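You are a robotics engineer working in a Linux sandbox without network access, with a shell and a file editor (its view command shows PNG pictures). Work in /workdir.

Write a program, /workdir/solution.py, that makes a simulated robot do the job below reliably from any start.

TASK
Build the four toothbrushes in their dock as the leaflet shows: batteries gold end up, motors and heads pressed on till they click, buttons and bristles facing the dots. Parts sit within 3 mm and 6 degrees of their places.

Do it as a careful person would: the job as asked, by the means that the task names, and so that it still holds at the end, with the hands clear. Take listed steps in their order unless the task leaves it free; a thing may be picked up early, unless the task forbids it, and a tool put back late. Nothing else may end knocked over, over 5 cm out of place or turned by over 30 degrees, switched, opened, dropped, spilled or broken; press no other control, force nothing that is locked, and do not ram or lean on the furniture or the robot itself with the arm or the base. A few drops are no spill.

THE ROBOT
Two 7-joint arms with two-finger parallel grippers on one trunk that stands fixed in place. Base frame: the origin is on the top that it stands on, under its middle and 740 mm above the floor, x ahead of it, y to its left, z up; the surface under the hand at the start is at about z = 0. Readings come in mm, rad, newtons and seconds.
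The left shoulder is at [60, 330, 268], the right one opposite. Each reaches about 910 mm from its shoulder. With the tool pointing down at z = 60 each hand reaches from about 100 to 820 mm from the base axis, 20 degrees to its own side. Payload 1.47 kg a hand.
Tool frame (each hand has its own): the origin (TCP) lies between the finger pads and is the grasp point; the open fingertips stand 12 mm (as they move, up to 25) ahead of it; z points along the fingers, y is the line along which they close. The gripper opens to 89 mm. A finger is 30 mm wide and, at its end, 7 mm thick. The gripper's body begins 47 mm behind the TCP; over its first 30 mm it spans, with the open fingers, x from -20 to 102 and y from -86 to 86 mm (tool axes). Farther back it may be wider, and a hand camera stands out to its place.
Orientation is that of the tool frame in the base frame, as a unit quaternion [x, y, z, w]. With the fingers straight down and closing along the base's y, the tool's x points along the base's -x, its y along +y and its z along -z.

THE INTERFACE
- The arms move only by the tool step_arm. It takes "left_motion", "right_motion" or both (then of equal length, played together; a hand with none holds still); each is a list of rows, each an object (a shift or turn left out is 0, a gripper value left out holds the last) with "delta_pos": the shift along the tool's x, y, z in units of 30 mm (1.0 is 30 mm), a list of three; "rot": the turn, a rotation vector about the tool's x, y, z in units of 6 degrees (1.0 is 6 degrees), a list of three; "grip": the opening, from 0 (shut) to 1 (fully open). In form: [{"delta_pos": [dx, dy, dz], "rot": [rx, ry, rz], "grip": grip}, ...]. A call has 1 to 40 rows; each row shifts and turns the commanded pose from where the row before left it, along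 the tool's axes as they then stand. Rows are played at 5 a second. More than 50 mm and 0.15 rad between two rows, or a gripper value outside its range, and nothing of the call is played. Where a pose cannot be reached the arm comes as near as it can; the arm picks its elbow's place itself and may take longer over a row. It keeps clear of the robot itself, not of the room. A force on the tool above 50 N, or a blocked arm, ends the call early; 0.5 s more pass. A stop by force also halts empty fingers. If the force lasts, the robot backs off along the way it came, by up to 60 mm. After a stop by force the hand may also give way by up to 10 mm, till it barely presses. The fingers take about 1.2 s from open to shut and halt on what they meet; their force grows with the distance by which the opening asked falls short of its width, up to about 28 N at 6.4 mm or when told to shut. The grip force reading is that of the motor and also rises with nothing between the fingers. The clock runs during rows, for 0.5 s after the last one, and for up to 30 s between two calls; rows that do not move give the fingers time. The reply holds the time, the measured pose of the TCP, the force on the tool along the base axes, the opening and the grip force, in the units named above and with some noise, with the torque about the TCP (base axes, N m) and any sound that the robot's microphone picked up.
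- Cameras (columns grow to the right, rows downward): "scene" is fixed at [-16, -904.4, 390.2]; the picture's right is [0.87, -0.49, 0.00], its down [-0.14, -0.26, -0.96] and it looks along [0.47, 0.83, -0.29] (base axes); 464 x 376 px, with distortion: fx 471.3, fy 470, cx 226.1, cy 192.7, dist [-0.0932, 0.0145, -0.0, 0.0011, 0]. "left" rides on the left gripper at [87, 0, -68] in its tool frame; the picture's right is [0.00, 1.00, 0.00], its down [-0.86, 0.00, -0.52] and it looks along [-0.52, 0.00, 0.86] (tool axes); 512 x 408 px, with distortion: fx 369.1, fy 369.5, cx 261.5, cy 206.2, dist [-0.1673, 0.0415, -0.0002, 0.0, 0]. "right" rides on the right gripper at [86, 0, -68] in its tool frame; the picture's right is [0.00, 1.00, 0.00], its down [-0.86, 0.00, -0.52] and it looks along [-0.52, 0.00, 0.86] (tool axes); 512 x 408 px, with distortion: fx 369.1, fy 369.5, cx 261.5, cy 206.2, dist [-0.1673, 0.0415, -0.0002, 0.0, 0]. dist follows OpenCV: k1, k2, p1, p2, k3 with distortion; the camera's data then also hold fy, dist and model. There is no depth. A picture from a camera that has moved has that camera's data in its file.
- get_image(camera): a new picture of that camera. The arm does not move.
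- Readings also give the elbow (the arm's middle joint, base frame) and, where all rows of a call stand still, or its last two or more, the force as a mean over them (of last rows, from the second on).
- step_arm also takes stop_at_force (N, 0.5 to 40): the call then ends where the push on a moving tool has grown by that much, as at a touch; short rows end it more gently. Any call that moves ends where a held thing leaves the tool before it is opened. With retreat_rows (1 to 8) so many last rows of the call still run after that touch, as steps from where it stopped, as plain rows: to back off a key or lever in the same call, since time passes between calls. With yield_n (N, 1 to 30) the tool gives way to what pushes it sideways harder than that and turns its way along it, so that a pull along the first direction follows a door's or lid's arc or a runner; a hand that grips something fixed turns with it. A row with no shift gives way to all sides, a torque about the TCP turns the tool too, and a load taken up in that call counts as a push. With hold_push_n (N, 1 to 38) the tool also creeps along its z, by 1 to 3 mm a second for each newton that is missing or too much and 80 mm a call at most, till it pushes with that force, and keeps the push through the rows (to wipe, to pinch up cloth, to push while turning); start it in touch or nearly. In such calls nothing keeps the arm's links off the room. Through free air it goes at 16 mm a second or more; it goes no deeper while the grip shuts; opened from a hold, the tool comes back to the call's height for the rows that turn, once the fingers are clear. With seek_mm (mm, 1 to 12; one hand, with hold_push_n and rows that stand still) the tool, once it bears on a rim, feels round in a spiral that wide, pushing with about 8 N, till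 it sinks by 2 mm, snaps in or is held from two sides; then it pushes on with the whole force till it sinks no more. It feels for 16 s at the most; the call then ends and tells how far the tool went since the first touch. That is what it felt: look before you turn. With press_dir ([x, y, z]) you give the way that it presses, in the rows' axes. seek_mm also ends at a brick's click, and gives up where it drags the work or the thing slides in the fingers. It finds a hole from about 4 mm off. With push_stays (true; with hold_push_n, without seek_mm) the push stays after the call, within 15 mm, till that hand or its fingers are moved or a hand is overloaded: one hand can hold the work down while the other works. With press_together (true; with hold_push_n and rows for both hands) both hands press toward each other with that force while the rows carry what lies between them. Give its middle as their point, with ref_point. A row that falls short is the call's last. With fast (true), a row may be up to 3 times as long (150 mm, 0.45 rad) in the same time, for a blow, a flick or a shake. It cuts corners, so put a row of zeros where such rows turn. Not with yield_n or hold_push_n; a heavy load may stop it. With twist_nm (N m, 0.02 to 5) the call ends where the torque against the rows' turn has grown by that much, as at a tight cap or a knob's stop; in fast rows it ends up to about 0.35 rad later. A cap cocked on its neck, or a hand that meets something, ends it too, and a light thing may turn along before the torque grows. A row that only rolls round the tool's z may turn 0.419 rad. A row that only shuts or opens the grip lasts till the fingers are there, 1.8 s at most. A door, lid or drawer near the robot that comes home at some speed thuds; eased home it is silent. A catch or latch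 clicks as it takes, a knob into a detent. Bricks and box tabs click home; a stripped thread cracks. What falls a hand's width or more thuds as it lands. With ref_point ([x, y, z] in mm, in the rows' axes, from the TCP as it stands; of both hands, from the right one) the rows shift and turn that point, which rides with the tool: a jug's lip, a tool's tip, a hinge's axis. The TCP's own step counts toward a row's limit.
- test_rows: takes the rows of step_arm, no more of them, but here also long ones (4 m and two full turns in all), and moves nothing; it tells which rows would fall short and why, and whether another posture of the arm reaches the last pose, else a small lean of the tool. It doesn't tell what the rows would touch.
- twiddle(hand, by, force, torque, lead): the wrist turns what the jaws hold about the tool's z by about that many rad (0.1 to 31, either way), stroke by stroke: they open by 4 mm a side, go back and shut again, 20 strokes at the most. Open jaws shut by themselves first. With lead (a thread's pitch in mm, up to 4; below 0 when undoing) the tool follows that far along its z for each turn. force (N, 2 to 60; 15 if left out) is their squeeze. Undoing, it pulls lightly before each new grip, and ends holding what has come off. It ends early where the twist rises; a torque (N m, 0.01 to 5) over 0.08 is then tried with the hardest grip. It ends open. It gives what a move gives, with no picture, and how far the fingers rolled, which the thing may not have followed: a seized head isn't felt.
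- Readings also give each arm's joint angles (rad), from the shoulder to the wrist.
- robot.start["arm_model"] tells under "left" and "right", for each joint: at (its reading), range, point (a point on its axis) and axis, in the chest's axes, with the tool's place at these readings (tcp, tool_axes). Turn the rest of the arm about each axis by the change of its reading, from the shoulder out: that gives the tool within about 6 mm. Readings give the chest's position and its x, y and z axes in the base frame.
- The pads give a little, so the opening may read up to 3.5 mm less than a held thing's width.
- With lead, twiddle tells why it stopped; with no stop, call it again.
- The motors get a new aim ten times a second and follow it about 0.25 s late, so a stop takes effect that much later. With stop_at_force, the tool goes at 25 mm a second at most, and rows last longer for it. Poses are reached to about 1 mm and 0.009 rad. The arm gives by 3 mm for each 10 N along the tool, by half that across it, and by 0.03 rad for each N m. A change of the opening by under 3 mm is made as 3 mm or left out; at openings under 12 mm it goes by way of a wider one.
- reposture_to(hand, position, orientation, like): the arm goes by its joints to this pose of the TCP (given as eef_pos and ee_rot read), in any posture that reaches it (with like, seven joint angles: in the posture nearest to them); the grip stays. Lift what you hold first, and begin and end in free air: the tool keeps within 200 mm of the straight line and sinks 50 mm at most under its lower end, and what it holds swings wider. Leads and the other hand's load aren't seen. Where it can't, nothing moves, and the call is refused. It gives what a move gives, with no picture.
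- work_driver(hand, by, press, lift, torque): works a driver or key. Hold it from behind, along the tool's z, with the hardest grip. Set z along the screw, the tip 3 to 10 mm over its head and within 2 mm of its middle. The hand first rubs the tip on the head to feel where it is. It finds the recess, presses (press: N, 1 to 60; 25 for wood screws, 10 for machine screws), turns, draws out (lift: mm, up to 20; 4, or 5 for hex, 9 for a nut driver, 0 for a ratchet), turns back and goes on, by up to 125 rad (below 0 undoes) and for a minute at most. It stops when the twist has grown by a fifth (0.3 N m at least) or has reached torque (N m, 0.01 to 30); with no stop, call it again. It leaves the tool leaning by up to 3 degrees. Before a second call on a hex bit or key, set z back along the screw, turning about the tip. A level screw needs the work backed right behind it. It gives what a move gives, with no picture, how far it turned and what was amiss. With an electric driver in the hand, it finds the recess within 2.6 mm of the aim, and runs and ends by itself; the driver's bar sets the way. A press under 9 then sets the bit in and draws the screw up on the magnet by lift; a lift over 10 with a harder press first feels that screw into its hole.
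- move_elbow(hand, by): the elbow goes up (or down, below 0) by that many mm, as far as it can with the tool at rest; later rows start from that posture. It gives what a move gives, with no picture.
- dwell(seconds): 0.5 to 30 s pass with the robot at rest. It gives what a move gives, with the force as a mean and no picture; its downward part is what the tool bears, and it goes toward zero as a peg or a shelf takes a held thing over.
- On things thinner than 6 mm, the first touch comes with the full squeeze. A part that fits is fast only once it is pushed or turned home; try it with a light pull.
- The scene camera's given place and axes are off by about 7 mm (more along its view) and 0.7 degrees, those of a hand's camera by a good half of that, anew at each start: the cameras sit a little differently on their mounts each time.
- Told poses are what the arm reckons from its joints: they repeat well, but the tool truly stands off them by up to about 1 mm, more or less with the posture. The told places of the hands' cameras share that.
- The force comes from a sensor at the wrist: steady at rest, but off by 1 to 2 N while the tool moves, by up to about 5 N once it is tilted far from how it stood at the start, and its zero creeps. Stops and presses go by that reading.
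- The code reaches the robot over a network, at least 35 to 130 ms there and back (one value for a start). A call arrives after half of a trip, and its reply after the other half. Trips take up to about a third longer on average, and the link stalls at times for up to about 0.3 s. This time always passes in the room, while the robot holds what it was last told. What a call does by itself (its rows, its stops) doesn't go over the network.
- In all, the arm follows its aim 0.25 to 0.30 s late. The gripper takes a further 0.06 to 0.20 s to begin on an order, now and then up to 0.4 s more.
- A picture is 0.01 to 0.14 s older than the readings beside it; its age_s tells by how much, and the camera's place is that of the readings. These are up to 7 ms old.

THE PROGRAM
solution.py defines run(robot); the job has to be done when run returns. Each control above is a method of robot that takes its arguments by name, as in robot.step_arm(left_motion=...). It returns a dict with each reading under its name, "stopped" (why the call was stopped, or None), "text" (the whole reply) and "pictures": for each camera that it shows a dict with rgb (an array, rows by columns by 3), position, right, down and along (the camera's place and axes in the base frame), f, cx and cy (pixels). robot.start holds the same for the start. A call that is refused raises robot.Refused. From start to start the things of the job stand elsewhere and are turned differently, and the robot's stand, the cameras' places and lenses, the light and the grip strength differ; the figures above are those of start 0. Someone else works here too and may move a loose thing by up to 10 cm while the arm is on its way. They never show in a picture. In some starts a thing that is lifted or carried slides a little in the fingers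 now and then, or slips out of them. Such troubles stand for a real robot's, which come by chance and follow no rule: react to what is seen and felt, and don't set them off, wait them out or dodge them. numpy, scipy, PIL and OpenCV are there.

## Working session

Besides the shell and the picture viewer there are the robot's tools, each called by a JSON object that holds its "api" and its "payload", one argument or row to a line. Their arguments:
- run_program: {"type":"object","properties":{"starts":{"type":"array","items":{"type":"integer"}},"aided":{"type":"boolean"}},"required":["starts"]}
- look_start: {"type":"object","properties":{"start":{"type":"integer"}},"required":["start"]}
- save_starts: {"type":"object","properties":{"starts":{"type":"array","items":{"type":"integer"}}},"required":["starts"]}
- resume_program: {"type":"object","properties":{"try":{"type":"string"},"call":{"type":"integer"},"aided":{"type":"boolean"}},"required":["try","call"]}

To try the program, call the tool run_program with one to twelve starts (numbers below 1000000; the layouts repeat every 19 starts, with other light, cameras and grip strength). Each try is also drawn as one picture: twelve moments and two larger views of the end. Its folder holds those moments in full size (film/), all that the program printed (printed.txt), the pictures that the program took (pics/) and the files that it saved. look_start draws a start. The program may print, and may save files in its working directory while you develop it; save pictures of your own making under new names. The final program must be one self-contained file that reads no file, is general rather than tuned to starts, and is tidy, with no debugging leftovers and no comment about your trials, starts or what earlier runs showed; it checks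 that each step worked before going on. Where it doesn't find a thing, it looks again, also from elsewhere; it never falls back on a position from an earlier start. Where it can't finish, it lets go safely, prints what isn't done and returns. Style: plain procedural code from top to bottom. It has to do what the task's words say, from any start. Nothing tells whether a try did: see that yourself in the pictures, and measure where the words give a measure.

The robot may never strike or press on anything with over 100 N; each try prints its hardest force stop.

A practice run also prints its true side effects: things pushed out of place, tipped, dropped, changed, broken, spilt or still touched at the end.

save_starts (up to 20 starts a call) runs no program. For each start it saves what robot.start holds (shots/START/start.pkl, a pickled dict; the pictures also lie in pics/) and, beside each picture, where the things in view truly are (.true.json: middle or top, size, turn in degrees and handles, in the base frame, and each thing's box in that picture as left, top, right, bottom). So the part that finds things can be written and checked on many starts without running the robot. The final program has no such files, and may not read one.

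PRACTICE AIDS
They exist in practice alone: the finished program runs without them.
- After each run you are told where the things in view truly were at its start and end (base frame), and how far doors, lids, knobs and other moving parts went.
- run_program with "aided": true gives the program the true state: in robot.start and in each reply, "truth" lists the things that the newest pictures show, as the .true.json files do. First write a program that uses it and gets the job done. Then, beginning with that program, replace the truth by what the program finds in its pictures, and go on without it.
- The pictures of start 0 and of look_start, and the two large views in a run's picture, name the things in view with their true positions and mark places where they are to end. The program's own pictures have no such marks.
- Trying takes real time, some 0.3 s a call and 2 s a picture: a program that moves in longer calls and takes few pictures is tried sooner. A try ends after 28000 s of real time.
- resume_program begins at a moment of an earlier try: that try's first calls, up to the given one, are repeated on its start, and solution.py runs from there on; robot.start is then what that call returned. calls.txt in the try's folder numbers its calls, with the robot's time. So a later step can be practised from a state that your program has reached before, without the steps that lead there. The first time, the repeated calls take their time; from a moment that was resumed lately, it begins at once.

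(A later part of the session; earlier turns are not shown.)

```bash
cd /workdir; wc -l src/*.py; cat src/10_head.py src/40_arm.py
```

```text
  186 src/10_head.py
  210 src/20_pictures.py
  423 src/30_find.py
  299 src/40_arm.py
  156 src/50_look.py
  223 src/60_plan.py
  315 src/70_steps.py
   38 src/90_run.py
 1850 total
"""Builds four toothbrushes in their dock, in the order of the leaflet.

Lengths are in mm and angles in degrees, in the base frame unless a name says otherwise.
A pose is a point p and a rotation matrix R. A part's p is the middle of its lower end,
its z axis runs to its upper end, and its x axis points to the button or the bristles.
"""
import itertools
from collections import namedtuple

import cv2
import numpy as np
from scipy.optimize import least_squares, linear_sum_assignment
from scipy.spatial.distance import cdist
from scipy.spatial.transform import Rotation

# ---------------------------------------------------------------- the things

COLOURS = ('blue', 'pink', 'orange', 'teal')
RING_FOR = {'blue': 'yellow', 'pink': 'green', 'orange': 'purple', 'teal': 'red'}

# A part is a row of cylinders. 'ends' tells which of their end faces show, 'shift' moves one off the axis,
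# and 'box' makes it a box with these half widths.
Band = namedtuple('Band', 'low high radius paint ends shift box', defaults=(None, (False, True), (0, 0), None))
BOTH, LOWER, NEITHER = (True, True), (True, False), (False, False)
SHAPES = {
    'handle': [Band(0, 78, 12.5, 'own', BOTH)],
    'battery': [Band(0, 34.5, 7, 'black', LOWER), Band(34.5, 48.5, 7, 'gold')],
    'motor': [Band(0, 36.3, 12.4, 'own', LOWER), Band(36.3, 44.4, 12.4, 'white'), Band(46, 55, 5.5), Band(55, 74, 1.7)],
    'ring': [Band(0, 9, 10.3, 'own', BOTH)],
    'head': [Band(0, 10, 6.5, 'own', LOWER), Band(10, 17.5, 6.5, 'white', NEITHER), Band(17.5, 48, 4.7, 'white', NEITHER),
             Band(47, 74.5, 4.5, 'white', shift=(-0.3, 0), box=(2, 5.3)), Band(54, 73.5, 5.5, 'own', shift=(6.7, 0), box=(4.1, 4.8))],
}
BORES = {'handle': [Band(78, 78, 8)], 'ring': [Band(9, 9, 6.2)], 'battery': [Band(50, 50, 2.6)]}
BODY = {'handle': 78, 'battery': 48.5, 'motor': 46, 'ring': 9, 'head': 76}  # the length that a part rests on
BUTTON = 24  # how far up the motor its button is

# How a part is gripped: its width, the stretch that the pads may bear on, and how far above its lower end
# the pads should best end and must end at least for it to go into its place; and where its button is.
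Grip = namedtuple('Grip', 'width low high best least button', defaults=[None])
GRIPS = {'handle': Grip(25, 15, 78, 45, 14), 'battery': Grip(14, 10, 48, 28, 14), 'motor': Grip(25, 8, 46, 22, 5, BUTTON),
         'ring': Grip(20.6, 0, 9, 1.5, -1), 'head': Grip(11.5, 48, 76, 34, 20)}
HOVER = 50  # how far above a grip the hand takes its last look
STEEPEST = 65  # how far the tool may lean when it stands a part up

# Heights at a part's place: of its seat, of the rim that it must pass, of what the fingers would meet
# and of the top of all that stands there; and what shows of the thing that takes it.
Place = namedtuple('Place', 'seat rim shoulder top target')
PLACES = {
    'handle': Place(20, 48, 48, 48, [Band(48, 48, 13.3)]),
    'battery': Place(62, 98, 98, 98, [Band(60, 98, 12.5), Band(98, 98, 8)]),
    'motor': Place(98, 111, 98, 112, [Band(70, 98, 12.5, ends=NEITHER), Band(98, 110.5, 7)]),
    'ring': Place(144, 154, 144, 172, [Band(125, 144, 12.5), Band(144, 154, 5.5), Band(154, 172, 1.7)]),
    'head': Place(154, 172, 153, 172, [Band(135, 144, 12.5, ends=NEITHER), Band(144, 153, 10.3), Band(154, 172, 1.7)]),
}

# The dock's frame lies on its top, amid the holes; the dots are toward its -x.
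HOLES = np.array([[0, 90., 0], [0, 30, 0], [0, -30, 0], [0, -90, 0]])
DOTS = HOLES - [34, 0, 0]
BOARD_TOP, DOCK_TOP = 12, 48
LEAFLET_WIDTH, LEAFLET_HEIGHT, LEAFLET_LEAN = 420, 265, 0.466
CLUTTER = 92  # no loose part stands taller
# The battery cups, ring pegs and head pegs, in the frame of the board's top.
FIXTURES = [Band(0, height, radius, shift=(x, side * y)) for y in (190, 252, 314, 376)
            for x, side, radius, height in ((-45, 1, 12.7, 12), (-85, -1, 5, 9), (0, -1, 2, 16))]
# The robot's own body: the flanges of the two posts that the arms stand on, the foot of the mast between them,
# and balls (x, y, z, radius) for the mast and for the room round the posts that the robot keeps its hands out of.
FLANGES = [Band(0, 14, 62.5, shift=(60, y)) for y in (-330, 330)]
FOOT = [Band(0, 110, 55), Band(0, 110, 40, shift=(45, 0))]
MAST = [[*band.shift, z, band.radius] for band in FOOT for z in range(0, band.high, 15)]
MAST += [[-70, 0, 95, 45]] + [[(100 - z) / 4, 0, z, 40] for z in range(100, 820, 30)]
POSTS = [[60, y, z, 48] if z < 100 else [66, y, z, 62] for y in (-330, 330) for z in range(0, 280, 15)]
POSTS += [[72 + 48 * np.cos(angle), y + 48 * np.sin(angle), z, 20]
          for y in (-330, 330) for z in (45, 60, 75, 90) for angle in np.radians(range(0, 360, 15))]

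# The ranges of hue, saturation and value of each paint in white light.
PAINTS = {
    'blue': ((211, 225), (.45, 1), (.2, 9)),
    'teal': ((163, 190), (.42, 1), (.2, 9)),
    'green': ((88, 135), (.32, 1), (.2, 9)),
    'purple': ((257, 285), (.32, 1), (.22, 9)),
    'pink': ((-32, -3), (.24, .42), (.38, 9)),
    'red': ((-5, 8), (.52, 1), (.26, 9)),
    'orange': ((16, 24), (.60, 1), (.28, 9)),
    'yellow': ((45, 58), (.50, 1), (.5, 9)),
    'gold': ((36, 44), (.48, 1), (.3, 9)),
    'wood': ((27, 38), (.24, .5), (.45, 9)),
    'black': ((-180, 180), (0, 1), (0, .18)),
    'white': ((-180, 180), (0, .12), (.78, 9)),
}

FAINT, CLEAR = 0.13, 0.25  # scores of a part that may be there, and of one that is

S = {}  # what is known: the robot, its last readings, the cameras' corrections and the things
RANDOM = np.random.default_rng(0)
SIDE, OTHER = {'left': 1, 'right': -1}, {'left': 'right', 'right': 'left'}
UP = np.array([0., 0, 1])
DOWN = np.diag([-1., 1, -1])
EYE = np.array([87., 0, -68])  # a hand's camera in its tool's frame


class Trouble(Exception):
    """A step did not work out."""


# ---------------------------------------------------------------- geometry

def unit(v):
    return v / np.maximum(np.linalg.norm(v, axis=-1, keepdims=True), 1e-9)


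def turn(axis, radians):
    """Rotation matrices about one axis, for one angle or many."""
    k = np.cross(np.eye(3), unit(np.array(axis, float)))
    radians = np.asarray(radians, float)[..., None, None]
    return np.eye(3) + np.sin(radians) * k + (1 - np.cos(radians)) * (k @ k)


def about_y(degrees):
    return turn([0, 1, 0], np.radians(degrees))


def about_z(degrees):
    return turn(UP, np.radians(degrees))


def heading(v):
    return np.degrees(np.arctan2(v[..., 1], v[..., 0]))


def wrap(degrees):
    return (degrees + 180) % 360 - 180


def circle(n):
    return about_z(np.arange(n) * 360 / n)[:, :, 0]


def grid(*ranges):
    return np.stack(np.meshgrid(*ranges, indexing='ij'), -1).astype(float)


def ground(X):
    """Height of what lies under these points: table, board or dock."""
    on_board = (np.abs((X - S['board'][0]) @ S['board'][1])[..., :2] < [157, 422]).all(-1)
    on_dock = (np.abs((X - S['dock'][0]) @ S['dock'][1] + [8, 0, 0])[..., :2] < [42, 125]).all(-1)
    return np.where(on_dock, DOCK_TOP, on_board * BOARD_TOP)


def off_post(p):
    """The level way to this point from the nearer of the two posts that the arms stand on."""
    return (p - [60, np.copysign(330, p[1]), 0]) * [1, 1, 0]


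def middle(part):
    return part['p'] + part['R'][:, 2] * BODY[part['kind']] / 2


def tilt_of(part):
    return np.degrees(np.arccos(np.clip(part['R'][2, 2], -1, 1)))


def name(part):
    return f"{part['colour']} {part['kind']}"


def others(part=None):
    """The parts whose places are known, but for this one."""
    return [other for other in S['parts'] if other['state'] in ('loose', 'docked') and other is not part]


def in_front(part):
    """The known parts that may hide this one: all others but those of its own brush in the dock."""
    return [other for other in others(part) if part['state'] == 'loose' or other['state'] == 'loose' or other['hole'] != part['hole']]


def climb(score, x, spread, rounds, brood=20):
    """Improves each row of x by random steps that shrink; gives the rows and their scores."""
    rows = np.arange(len(x))
    for k in range(rounds):
        steps = RANDOM.normal(size=(len(x), brood, x.shape[1])) * (np.arange(brood) > 0)[:, None]
        trial = x[:, None] + steps * spread[:, None] * 0.75 ** k
        scores = score(trial.reshape(-1, x.shape[1])).reshape(len(x), brood)
        x = trial[rows, scores.argmax(1)]
    return x, scores.max(1)


# ---------------------------------------------------------------- what is in the way

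def surface(p, R, bands):
    """Points on these bands, about 3 mm apart."""
    points = []
    for band in bands:
        rim = band.radius * circle(max(6, round(2 * band.radius)))
        for z in np.linspace(band.low, band.high, round((band.high - band.low) / 3) + 2):
            points.append(rim + [*band.shift, z])
        points += [rim[::2] / 2 + [*band.shift, z] for z in (band.low, band.high)]
    return np.concatenate(points) @ R.T + p


def top_edges(frame, xs, ys):
    along_x, along_y = grid(np.arange(*xs, 3), ys, [0]), grid(xs, np.arange(*ys, 3), [0])
    return np.r_[along_x.reshape(-1, 3), along_y.reshape(-1, 3)] @ frame[1].T + frame[0]


def arm_balls(hand, q):
    """Balls (x, y, z, radius) for each posture: those that fill the upper arm, the elbow and the wrist."""
    p, R, joints, axes = forward(hand, q)
    joints, axes = joints.swapaxes(0, 1), axes.swapaxes(0, 1) * SIDE[hand]
    upper_arm = [joints[1] - side * axes[1] - far * axes[2] for side, far in
                 ((0, 0), (35, 0), (68, 0), (68, 40), (68, 80), (68, 118), (35, 118), (0, 118), (0, 160), (0, 200), (0, 245))]
    elbow = list(np.linspace(joints[3] + 65 * axes[3], joints[4] + 260 * axes[4], 4)) + [joints[3]]
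    elbow += [joints[4] + back * axes[4] for back in (170, 215)]
    wrist = [joints[4] + back * axes[4] + side * axes[5] for back, side in ((125, 0), (100, 40), (50, 45), (0, 45), (0, 0))]
    wrist += [p - R[:, :, 2] * back for back in (175, 210, 245, 270)]
    return [np.insert(np.stack(centres, 1), 3, 46, axis=2) for centres in (upper_arm, elbow, wrist)]


def whole_arm(hand):
    """Balls round this arm as it stands, from the shoulder to the fingers, with room to spare."""
    p, R = pose(hand)
    gripper = np.c_[np.array([[0, 0, -20], [0, 0, -70], [0, 0, -120], EYE]) @ R.T + p, np.full(4, 55)]
    return np.concatenate([balls[0] for balls in arm_balls(hand, joint_angles(hand)[None])] + [gripper]) + [0, 0, 0, 18]


def obstacles(hand, spot=None, but=None):
    """Balls on all that the hand must not touch; they lie closer together round the spot."""
    points = [surface(part['p'], part['R'], SHAPES[part['kind']]) for part in others(but)]
    points += [top_edges(S['dock'], (-50, 34), (-125, 125)), top_edges(S['board'], (-155, 155), (-420, 420))]
    points += [surface(*S['board'], FIXTURES), surface(0, np.eye(3), FLANGES)]
    sheet = grid([0], np.arange(-LEAFLET_WIDTH / 2 - 6, LEAFLET_WIDTH / 2 + 7, 3), np.arange(0, LEAFLET_HEIGHT + 6, 3))
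    sheet[..., 0] = LEAFLET_LEAN * sheet[..., 2] - 2
    points += [sheet.reshape(-1, 3) @ S['leaflet'][1].T + S['leaflet'][0]]
    points += [np.c_[cloth, np.full(len(cloth), z)] for cloth in S['cloths'] for z in (5, 20, 35, 50)]
    points = np.concatenate(points)
    keep = np.arange(len(points)) % 7 == 0
    if spot is not None:
        keep |= np.linalg.norm(points - spot, axis=1) < 70
    return np.concatenate([np.c_[points[keep], np.zeros(keep.sum())], whole_arm(OTHER[hand]), MAST, POSTS])


def gripper_boxes(opening):
    """The gripper as boxes in the tool's frame: lower corners, upper corners and the room that each wants."""
    half, tip = opening / 2, fingertip(opening)
    fingers = [((-15, half, tip - 40), (15, half + 7, tip), 0), ((-9, half, tip - 42), (9, half + 13, tip - 10), 0),
               ((-12, half, tip - 60), (12, half + 30, tip - 38), 1), ((-10, 0, -90), (10, 52 + 0.4 * opening, -35), 2)]
    boxes = fingers + [((a[0], -b[1], a[2]), (b[0], -a[1], b[2]), room) for a, b, room in fingers]
    boxes += [((-22, -51, -80), (34, 51, -47), 2), ((-38, -51, -160), (38, 51, -80), 3),
              ((-58, -18, -122), (-35, 18, -83), 3), ((35, -18, -110), (111, 18, -64), 5)]
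    return [np.array(column, float) for column in zip(*boxes)]


def gripper_gap(p, R, boxes, balls):
    """The least distance between the gripper and the balls, up to 30 mm."""
    local = (balls[:, :3] - p) @ R
    near = (np.abs(local - [26, 0, -67]) < balls[:, 3:] + [115, 120, 123]).all(1)
    local = local[near, None]
    distance = np.linalg.norm(np.maximum(np.maximum(boxes[0] - local, local - boxes[1]), 0), axis=2)
    return (distance - balls[near, 3:] - boxes[2]).min(initial=30)


def ground_gap(p, R, boxes):
    """The gripper's least height over table, board and dock, for each of these points."""
    corners = np.array([[np.where(upper, high, low) for upper in itertools.product((0, 1), repeat=3)]
                        for low, high in zip(*boxes[:2])]).reshape(-1, 3)
    X = p[:, None] + corners @ R.T
    return (X[..., 2] - ground(X) - np.repeat(boxes[2], 8)).min(1)


def ball_gap(these, those):
    return (cdist(these[:, :3], those[:, :3]) - these[:, 3:] - those[:, 3]).min()


def arm_is_clear(hand, q, balls):
    """Whether, in all these postures, the arm keeps clear of the balls and the hand clear of its own upper arm."""
    boxes = gripper_boxes(60)
    return all(ball_gap(np.r_[elbow, wrist], balls) > 8 and ball_gap(wrist, upper_arm) > 20 and gripper_gap(p, R, boxes, upper_arm) > 20
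               for p, R, upper_arm, elbow, wrist in zip(*forward(hand, q)[:2], *arm_balls(hand, q)))


# ---------------------------------------------------------------- moving the arms

def call(control, **arguments):
    """Runs one of the robot's controls, keeps its readings and notes a click of the part at work."""
    S['last'] = getattr(S['robot'], control)(**arguments)
    if 'snap' in S['last']['text']:
        S['at_work']['clicked'] = True
    return S['last']


def pose(hand):
    return np.array(S['last'][hand + '_eef_pos']), Rotation.from_quat(S['last'][hand + '_ee_rot']).as_matrix()


def joint_angles(hand):
    return np.array(S['last'][hand + '_joint angles'])


def opening_of(hand):
    return S['last'][hand + '_opening']


def holds(hand):
    return S['held'] is not None and S['held']['hand'] == hand


def forward(hand, q):
    """For each posture: the tool's pose, and a point and the axis of each joint."""
    model = S['model'][hand]
    R, shift = np.tile(np.eye(3), (len(q), 1, 1)), np.tile(S['chest'], (len(q), 1))
    points, axes = [], []
    for j, (point, axis) in enumerate(zip(model['point'], model['axis'])):
        points.append(R @ point + shift)
        axes.append(R @ axis)
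        R = R @ turn(axis, q[:, j] - model['at'][j])
        shift = points[-1] - R @ point
    return R @ model['tcp'] + shift, R @ np.transpose(model['tool_axes']), np.stack(points, 1), np.stack(axes, 1)


def solve(hand, q, p, R, free=1, rounds=12):
    """Moves each posture's free joints till the tool has this pose; gives them and their room to the joints' limits."""
    for _ in range(rounds):
        tool_p, tool_R, points, axes = forward(hand, q)
        error = np.c_[(p - tool_p) / 300, Rotation.from_matrix(R @ tool_R.transpose(0, 2, 1)).as_rotvec()]
        J = np.concatenate([np.cross(axes, tool_p[:, None] - points) / 300, axes], 2).transpose(0, 2, 1) * free
        step = (J.transpose(0, 2, 1) @ np.linalg.solve(J @ J.transpose(0, 2, 1) + np.eye(6) / 1000, error[..., None]))[..., 0]
        q = q + step / np.maximum(1, 2 * np.abs(step).max(1, keepdims=True))
    low, high = np.transpose(S['model'][hand]['range'])
    q = (q - (low + high) / 2 + np.pi) % (2 * np.pi) - np.pi + (low + high) / 2
    return q, np.where(np.linalg.norm(error, axis=1) < 0.002, np.minimum(q - low, high - q).min(1), -1)


def posture(hand, p, R, balls, back=0):
    """A good posture for the pose shifted by 'back', from which the tool can go on to the pose; or None."""
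    model = S['model'][hand]
    wrist = p - 250 * R[:, 2] - model['point'][0] - S['chest']
    bearing = np.radians(heading(wrist)) * model['axis'][0][2]
    q = np.array([[bearing - 0.7 * swivel, -0.2, swivel, 2.1, *bend, 0] for swivel in np.arange(-1.5, 1.6, 0.5)
                  for bend in ((0, 1), (1.5, 1), (-1.5, 1), (0, -1))])
    _, tool_R, _, axes = forward(hand, q)
    q[:, 6] = np.arctan2((np.cross(tool_R[:, :, 0], R[:, 0]) * axes[:, 6]).sum(1), tool_R[:, :, 0] @ R[:, 0])
    lower, room = solve(hand, q, p, R, np.arange(7) != 2, 22)
    upper, upper_room = solve(hand, lower, p + back, R, 1, 6)
    room = np.minimum.reduce([room, upper_room, 2 - np.abs(lower[:, 4]), np.abs(lower[:, 5]), lower[:, 1] + 1.3])
    cost = np.abs(lower[:, 2]) + 0.3 * np.abs(lower[:, 4]) + 5 * np.maximum(0.4 - room, 0)
    for i in np.argsort(cost):
        if room[i] > 0.08 and arm_is_clear(hand, np.array([lower[i], upper[i]]), balls):
            return upper[i]
    return None


def rows_to(hand, p, R, mm):
    start_p, start_R = pose(hand)
    spin = Rotation.from_matrix(start_R.T @ R).as_rotvec()
    count = int(max(np.linalg.norm(p - start_p) / mm, np.linalg.norm(spin) / 0.14)) + 1
    return [{'delta_pos': ((p - start_p) @ start_R @ turn(spin, np.linalg.norm(spin) * i / count) / count / 30).tolist(),
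             'rot': (np.degrees(spin) / count / 6).tolist()} for i in range(count)]


def move(hand, p, R=None, mm=30, **options):
    """Moves the tool in a straight line, so many mm a row; tells whether something stopped it."""
    rows = rows_to(hand, p, pose(hand)[1] if R is None else R, mm)
    for i in range(0, len(rows), 40):
        if call('step_arm', **{hand + '_motion': rows[i:i + 40]}, **options)['stopped']:
            return True
    return False


def in_reach(hand, p, R):
    """Whether the arm can take the tool to this pose in a straight line."""
    return 'every row is in reach' in S['robot'].test_rows(**{hand + '_motion': rows_to(hand, p, R, 30)})['text']


def glide(hand, p, R, **options):
    """Moves the tool in a straight line, if the arm can follow that; tells whether it got there."""
    if in_reach(hand, p, R):
        move(hand, p, R, **options)
        check_hold()
    return np.linalg.norm(pose(hand)[0] - p) < 8


def lift(hand, mm):
    move(hand, pose(hand)[0] + mm * UP)
    check_hold()


def settle(hand, p, R):
    """Brings the tool as near to a pose as the joints' friction allows."""
    for _ in range(2):
        if move(hand, p, R, 5, stop_at_force=6) or np.linalg.norm(p - pose(hand)[0]) < 3:
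            break
    for _ in range(4):
        error = p - pose(hand)[0]
        if np.linalg.norm(error[:2]) < 0.3 or np.linalg.norm(error) > 3:
            break
        move(hand, pose(hand)[0] + 0.6 * error)


def set_opening(hand, mm):
    if abs(opening_of(hand) - mm) > 1.5:
        call('step_arm', **{hand + '_motion': [{'grip': min(mm / 89, 1)}]})


def path_is_clear(hand, path, balls):
    boxes = gripper_boxes(opening_of(hand))
    p, R, _, _ = forward(hand, path)
    for i in range(len(path)):
        gap = min(gripper_gap(p[i], R[i], boxes, balls), ground_gap(p[i:i + 1] - CLUTTER * UP, R[i], boxes)[0] + BOARD_TOP)
        if holds(hand):
            load = S['held']['grasp']['in_hand']
            centres = (load[0] + np.linspace(0, 76, 7)[:, None] * load[1][:, 2]) @ R[i].T + p[i]
            gap = min(gap, ball_gap(np.c_[centres, np.full(7, 12)], balls), centres[:, 2].min() - CLUTTER)
        if gap < 15 or p[i, 0] < -60:  # nothing is known of the room behind the robot
            return False
    return arm_is_clear(hand, path, balls)


def swing(hand, q):
    """Goes to a posture by the joints, in stretches that keep to the path that was checked; tells whether it got there."""
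    start = joint_angles(hand)
    for goal in np.linspace(start, q, int(np.abs(q - start)[:6].max() / 0.9) + 2)[1:]:
        points, frames, _, _ = forward(hand, np.linspace(joint_angles(hand), goal, 7)[1:])
        try:
            call('reposture_to', hand=hand, position=points[-1].tolist(), like=goal.tolist(),
                 orientation=Rotation.from_matrix(frames[-1]).as_quat().tolist())
        except S['robot'].Refused:
            if not holds(hand) or not all(glide(hand, p, R) for p, R in zip(points, frames)):
                return False
        check_hold()
        if S['last']['stopped']:
            raise Trouble(f'the {hand} arm was stopped on its way')
    return True


def way_out(p, level):
    """Points from p up to a level; from beside a post they also lead out into the open."""
    points = [p + max(level - p[2], 0) * UP]
    if np.linalg.norm(off_post(p)) < 185:
        points = [p + max(min(level, 170) - p[2], 0) * UP, points[0] + 200 * unit(off_post(p)) - off_post(p)]
    return [p] + [point for point in points if np.linalg.norm(point - p) > 1]


def travel(hand, p, R, back=0):
    """Goes up, across and down to a pose shifted by 'back', as low as is safe; tells whether it got there."""
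    balls = obstacles(hand)
    q, (start_p, start_R) = posture(hand, p, R, balls, back), pose(hand)
    if q is None:
        return False
    for level in range(100, 451, 35):
        going, coming = way_out(start_p, level), way_out(p + back, level)[::-1]
        (first,), _ = solve(hand, joint_angles(hand)[None], going[-1], start_R)
        (last,), room = solve(hand, q[None], coming[0], R)
        if room[0] > 0.03 and path_is_clear(hand, np.linspace(first, last, int(np.abs(last - first).max() * 8) + 8), balls):
            for point in going[1:]:
                move(hand, point)
                check_hold()
            return (swing(hand, last) and np.linalg.norm(pose(hand)[0] - coming[0]) < 8
                    and all(glide(hand, point, R, mm=20, stop_at_force=6) for point in coming[1:]))
    return False


def park(hand):
    """Takes an arm out of the way, to its own side."""
    p, R = np.array([370., 640 * SIDE[hand], 380]), about_z(90 * SIDE[hand]) @ DOWN
    for _ in range(3):
        if np.linalg.norm(pose(hand)[0] - p) < 10 or travel(hand, p, R):
            return
        start = pose(hand)[0]
        move(hand, start + 50 * UP + 25 * unit((p - start) * [1, 1, 0]), stop_at_force=6)
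    raise Trouble(f'the {hand} arm finds no way back')


def reach(hand, p, R, back):
    """Takes the tool to a pose shifted by 'back', and tells whether it can go on from there to the pose."""
    park(OTHER[hand])
    return travel(hand, p, R, back) and in_reach(hand, p, R)


def check_hold():
    """Notices when the held part has left the fingers."""
    part = S['held']
    if part and opening_of(part['hand']) < part['grasp']['width'] - 4:
        part['state'], S['held'] = 'lost', None
        raise Trouble(f'the {name(part)} slipped out of the fingers')
```

```bash
cd /workdir; cat src/70_steps.py src/90_run.py
```

```text
# ---------------------------------------------------------------- handling the parts

def close_on(hand, width):
    """Shuts the fingers and tells whether they hold something that wide."""
    call('step_arm', **{hand + '_motion': [{'grip': 0}]})
    return -3.5 < opening_of(hand) - width < 2.5


def let_go(part, state):
    """Opens the fingers a little, notes where the part is left, and lifts the hand clear of it."""
    (p, R), (foot, turned) = pose(part['hand']), part['grasp']['in_hand']
    part.update(p=p + R @ foot, R=R @ turned, state=state)
    S['held'] = None
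    set_opening(part['hand'], part['grasp']['width'] + 10)
    move(part['hand'], p + 45 * UP, mm=10)


def pick(part, aims=(True, False)):
    """Takes a loose part, and tells whether the grip is fit for putting it in its place."""
    for hand, grasp, direct in ways_to_take(part, aims):
        set_opening(hand, grasp['opening'])
        if reach(hand, grasp['p'], grasp['R'], grasp['back']):
            break
    else:
        part['hemmed_in'] = True
        raise Trouble(f'there is no way to grip the {name(part)}')

    views = [picture(hand)]
    before = dict(part)
    refine(part, views, 1)
    if shows(part, views) < min(FAINT, 0.5 * part['score']):
        raise Trouble(f'the {name(part)} is not where it was')
    axis = 2 if abs(part['R'][2, 2]) < 0.9 else 0
    swivel = about_z(wrap(heading(part['R'][:, axis]) - heading(before['R'][:, axis])) * (axis == 2 or part['kind'] == 'head'))
    p, R = middle(part) + swivel @ (grasp['p'] - middle(before)), swivel @ grasp['R']
    p[2] = grasp['p'][2]

    settle(hand, p + grasp['back'] / 2, R)
    move(hand, p, R, 3, stop_at_force=5)
    if (pose(hand)[0] - p) @ unit(grasp['back']) > 2.5 or not close_on(hand, grasp['width']):
        set_opening(hand, grasp['opening'])
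        move(hand, p + grasp['back'])
        raise Trouble(f'the fingers missed the {name(part)}')

    foot, turned = grasp['in_hand']
    if part['kind'] == 'head':
        front = turned[:, 0] @ np.array([[0, 1, 0], np.cross([0, 1, 0], turned[:, 2])]).T
        turned = turned @ about_z(np.round(heading(front) / 90) * 90 - heading(front)).T
    grasp.update(p=p, R=R, in_hand=(foot + (p - pose(hand)[0])[2] * R[2], turned))
    part.update(state='held', grasp=grasp, hand=hand, carried=False, hemmed_in=False)
    S['held'] = part
    move(hand, p + grasp['back'], mm=12)
    check_hold()
    return direct


def set_down(part):
    """Sets the held part down in the open, from where it can be taken with a better grip, or else where it was."""
    hand, grasp = part['hand'], part['grasp']
    view = picture(hand)
    check_hold()
    fit_held(part, view)
    poses = list(itertools.islice(rest_poses(hand, part, grasp, obstacles(hand)), 16))
    for p, R in itertools.chain((rest for rest in poses if suits_next_grip(part, *rest)), poses, [(grasp['p'], grasp['R'])]):
        if reach(hand, p, R, HOVER * UP):
            break
    else:
        p, R = pose(hand)[0] * [1, 1, 0], pose(hand)[1]
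    move(hand, p - UP, R, 3, stop_at_force=4)
    check_hold()
    let_go(part, 'loose')


def make_room(part):
    """Takes the nearest loose neighbour of a part elsewhere."""
    near = [other for other in others(part) if other['state'] == 'loose' and not other.get('moved_aside')]
    other = min(near, key=lambda other: np.linalg.norm(middle(other) - middle(part)), default=None)
    if other and np.linalg.norm(middle(other) - middle(part)) < 100:
        other['moved_aside'] = True
        inspect(other)
        pick(other, (False,))
        set_down(other)


def drag_out(part):
    """Drags a part that the fingers cannot get round toward the open."""
    first = nearer_hand(middle(part))
    for hand in (first, OTHER[first]):
        park(OTHER[hand])
        for p, R, shift in ways_to_drag(hand, part):
            set_opening(hand, 0)
            if reach(hand, p, R, HOVER * UP):
                settle(hand, p + 8 * UP, R)
                move(hand, p - 6 * UP, R, 1, stop_at_force=3)
                move(hand, pose(hand)[0] + shift, mm=4, stop_at_force=8)
                lift(hand, HOVER)
                part['p'] = part['p'] + shift
                return


def carry_to_place(part):
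    """Brings the held part over its place, and gives a picture from there."""
    hand, place, grasp = part['hand'], PLACES[part['kind']], part['grasp']
    poses = itertools.islice(dock_poses(hand, part, grasp, obstacles(hand, place_of(part, place.rim))), 6)
    if not any(reach(hand, p, R, (place.top + 36 - lowest_height(part, grasp)) * UP) for p, R in poses):
        raise Trouble(f'the {name(part)} cannot be brought to its place')
    part['carried'] = True
    return look_at_held(part)


def look_at_held(part):
    view = picture(part['hand'])
    check_hold()
    fit_held(part, view)
    return view


def line_up(part, view, height):
    """Brings the held part's lower end upright to this height over its target, and gives that target."""
    target, _ = fit_target(part, view)
    foot, turned = part['grasp']['seen']
    R = Rotation.align_vectors([UP], [part['R'][:, 2]])[0].as_matrix() @ view['tool'][1]
    if part['kind'] == 'head':
        R = about_z(heading(-S['dock'][1][:, 0]) - heading(R @ turned[:, 0])) @ R
    settle(part['hand'], target + height * UP - R @ foot, R)
    return target


def insert(part):
    """Carries the held part to its place and lowers it in, feeling round for the opening if it meets the rim."""
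    hand, place, grasp = part['hand'], PLACES[part['kind']], part['grasp']
    view = carry_to_place(part)
    if not (fit_dock([view]) and part['kind'] == 'handle' or fit_target(part, view)[1]):
        check_dock(OTHER[hand])
        below = part_below(part)
        if below and not is_seated(below):
            below.update(state='lost', clicked=False, done=False)
            raise Trouble(f'the {name(below)} is no longer in its place')
        view = carry_to_place(part)
    line_up(part, view, place.top + 12)
    target = line_up(part, look_at_held(part), place.rim + 3)

    # The camera tells least about the direction in which it looks, so the opening is sought mostly along that.
    R = pose(hand)[1]
    spots = grid(np.arange(-5, 5.1, 0.25), np.arange(-3, 3.1, 0.25), [0]).reshape(-1, 3)
    chance = (1 + ((spots / [1.8, 1, 1]) ** 2).sum(1)) ** -2.5
    spots = spots @ about_z(heading(R[:, 0])).T + target - R @ grasp['seen'][0] * [1, 1, 0]
    near = np.exp(-(cdist(spots, spots) / 0.7) ** 4)

    def depth():
        return place.rim - (pose(hand)[0] + R @ grasp['in_hand'][0])[2]

    for attempt in range(28):
        move(hand, pose(hand)[0] - (place.rim - depth() - lowest_height(part, grasp) + 0.5) * UP, mm=1.5, stop_at_force=4)
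        check_hold()
        if depth() < 4.5 and (attempt % 5 == 0 or depth() < -2):
            look_at_held(part)
        if depth() >= 4.5:
            return
        p = pose(hand)[0] * [1, 1, 0]
        chance *= 1 - 0.85 * near[np.linalg.norm(spots - p, axis=1).argmin()]
        lift(hand, max(depth(), 0) + 2.5)
        move(hand, pose(hand)[0] + spots[(near @ chance).argmax()] - p, stop_at_force=4)
    lift(hand, place.top + 25 - place.rim)
    raise Trouble(f'the {name(part)} would not go in')


def press_home(part):
    """Presses the gripped part down, harder each time, till it clicks."""
    for force in (18, 24, 30):
        if not part['clicked']:
            call('step_arm', **{part['hand'] + '_motion': [{'delta_pos': [0, 0, 0]}] * 6}, hold_push_n=force)


def is_seated(part):
    """Looks whether a part sits in its place, from a second side if the first leaves a doubt."""
    spot = place_of(part, PLACES[part['kind']].top)
    for bearing in (180, 0):
        for view in look_round(part['hand'], spot, (bearing,), 200, 45 if bearing else 25):
            fit_dock([view])
            if fit_seated(part, view):
                if part['kind'] == 'handle' and bore_shows(part, [view]) < 0:
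                    turn_over(part)
                return True
    return False


def bring(part):
    """Brings a part from wherever it lies into its place."""
    if part['hemmed_in'] and part['setbacks'] > 2:
        make_room(part)
    for _ in range(4):
        inspect(part)
        if pick(part):
            break
        set_down(part)
    else:
        raise Trouble(f'the {name(part)} could not be set down for a better grip')
    insert(part)
    if part['kind'] == 'head':
        press_home(part)
    let_go(part, 'docked')
    if not is_seated(part):
        part['state'] = 'lost'
        raise Trouble(f'the {name(part)} does not sit in its place')
    if tilt_of(part) > 90:
        part['state'] = 'loose'
        pick(part, (False,))
        raise Trouble(f'the {name(part)} was put in upside down')


# ---------------------------------------------------------------- turning and pressing in the dock

def reach_round(part, height):
    """Lowers the open fingers to this height on a part in the dock, with the camera before it; gives the tool's pose."""
    p, R = part['p'] + (height + fingertip(GRIPS[part['kind']].width)) * UP, S['dock'][1] @ DOWN
    for hand in (part['hand'], OTHER[part['hand']]):
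        set_opening(hand, GRIPS[part['kind']].width + 10)
        if reach(hand, p, R, HOVER * UP):
            part['hand'] = hand
            settle(hand, p + 20 * UP, R)
            settle(hand, p, R)
            return p, R
    raise Trouble(f'the {name(part)} cannot be reached in the dock')


def turn_hand(hand, degrees):
    """Turns the upright tool on the spot."""
    rows = int(abs(degrees) / 15) + 1
    call('step_arm', **{hand + '_motion': [{'rot': [0, 0, float(-degrees / rows / 6)]}] * rows})


def off_the_dot(bearing):
    return wrap(heading(-S['dock'][1][:, 0]) - bearing)


def click_motor(motor):
    """Turns the motor on its handle till the button faces the dot, and presses it home."""
    p, R = reach_round(motor, 30)
    hand = motor['hand']
    for attempt in range(12):
        bearing = button_bearing(motor, picture(hand))
        error = 100 * SIDE[hand] if bearing is None else off_the_dot(bearing)
        motor['done'] = motor['clicked'] and abs(error) < 2 + attempt / 6
        if motor['done']:
            break
        if error * SIDE[hand] < -15:
            turn_hand(hand, -error)
        if not close_on(hand, 25):
            break
        turn_hand(hand, error)
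        if abs(error) < 15:
            press_home(motor)
        set_opening(hand, 35)
        settle(hand, p, R)
    set_opening(hand, 35)
    lift(hand, HOVER)


def click_head(head, degrees=0):
    """Grips a head on its motor, presses it home and turns it, with the whole brush, by so much."""
    reach_round(head, 48)
    hand = head['hand']
    turn_hand(hand, -degrees)
    if close_on(hand, GRIPS['head'].width):
        press_home(head)
        turn_hand(hand, degrees)
    set_opening(hand, GRIPS['head'].width + 10)
    lift(hand, HOVER)


def face_the_dot(head):
    """Checks that a brush's bristles and button face the dot, turns it if they don't, and tells whether they do."""
    motor = part_below(part_below(head))
    for _ in range(3):
        front = look_round(head['hand'], place_of(head, 165), (180,), 200, 45)
        refine(head, look_round(head['hand'], place_of(head, 180), (180,), 170, 15))
        bearings = [heading(head['R'][:, 0])] + [button_bearing(motor, view) for view in front]
        errors = np.array([off_the_dot(bearing) for bearing in bearings if bearing is not None])
        S['note']('facing', name(head), errors)
        if np.abs(errors).max() < 4.5 or abs(errors.mean()) < 2:
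            break
        click_head(head, errors.mean())
    return np.abs(errors).max() < 6


def install(part):
    """Does what is left to do for one part."""
    S['at_work'] = part
    if part['state'] != 'docked':
        bring(part)
    if part['kind'] == 'motor':
        click_motor(part)
    elif part['kind'] == 'head':
        if not part['clicked']:
            click_head(part)
        part['done'] = part['clicked'] and face_the_dot(part)
    else:
        part['done'] = True
    if not part['done']:
        if not is_seated(part):
            part['state'] = 'lost'
        raise Trouble(f'the {name(part)} is not yet clicked on facing its dot')


def recover(part):
    """After a setback: empties the hand, and finds out where a part that was lost has gone."""
    if S['held']:
        set_down(S['held'])
    if part['state'] == 'lost' and part.get('carried') and is_seated(part):
        part['state'] = 'docked'
    if any(other['state'] == 'lost' for other in S['parts']):
        survey()


# ---------------------------------------------------------------- the job

def attempt(step, *arguments):
    """Runs a step; if it fails, prints why. Tells whether it worked."""
    try:
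        step(*arguments)
        return True
    except (Trouble, S['robot'].Refused) as trouble:
        print(f'Setback: {trouble}')
        return False


def next_part():
    """The part that is due by the leaflet's order; one that keeps giving trouble waits for the others of its kind."""
    ready = [part for part in S['parts'] if not part['done'] and part['setbacks'] < 8
             and (part['kind'] == 'handle' or part_below(part)['state'] == 'docked')]
    return min(ready, key=lambda part: (list(SHAPES).index(part['kind']), part['setbacks'] // 3), default=None)


def run(robot):
    S.update(robot=robot, last=robot.start, model=robot.start['arm_model'], chest=np.array(robot.start['chest position']),
             mount={hand: np.zeros(6) for hand in SIDE}, white={}, parts=[], cloths=[], decoys=[], held=None, at_work={})
    # Till they are found, the hands keep clear of these as if they stood in the middle of the work space.
    S.update(dock=(np.array([310., 0, DOCK_TOP]), np.eye(3)), board=(np.array([340., 0, BOARD_TOP]), np.eye(3)),
             leaflet=(np.array([490., 0, 0]), np.eye(3)))
    if not any(attempt(get_bearings) for _ in range(3)):
        print('Not done: none of the toothbrushes is built.')
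        return

    while part := next_part():
        if not attempt(install, part):
            part['setbacks'] += 1
            any(attempt(recover, part) for _ in range(3))

    for hand in SIDE:
        attempt(park, hand)
    left = [f"{name(part)} of brush {part['hole'] + 1}" for part in S['parts'] if not part['done']]
    print('Not done: ' + ', '.join(left) if left else 'All four toothbrushes are built.')
```

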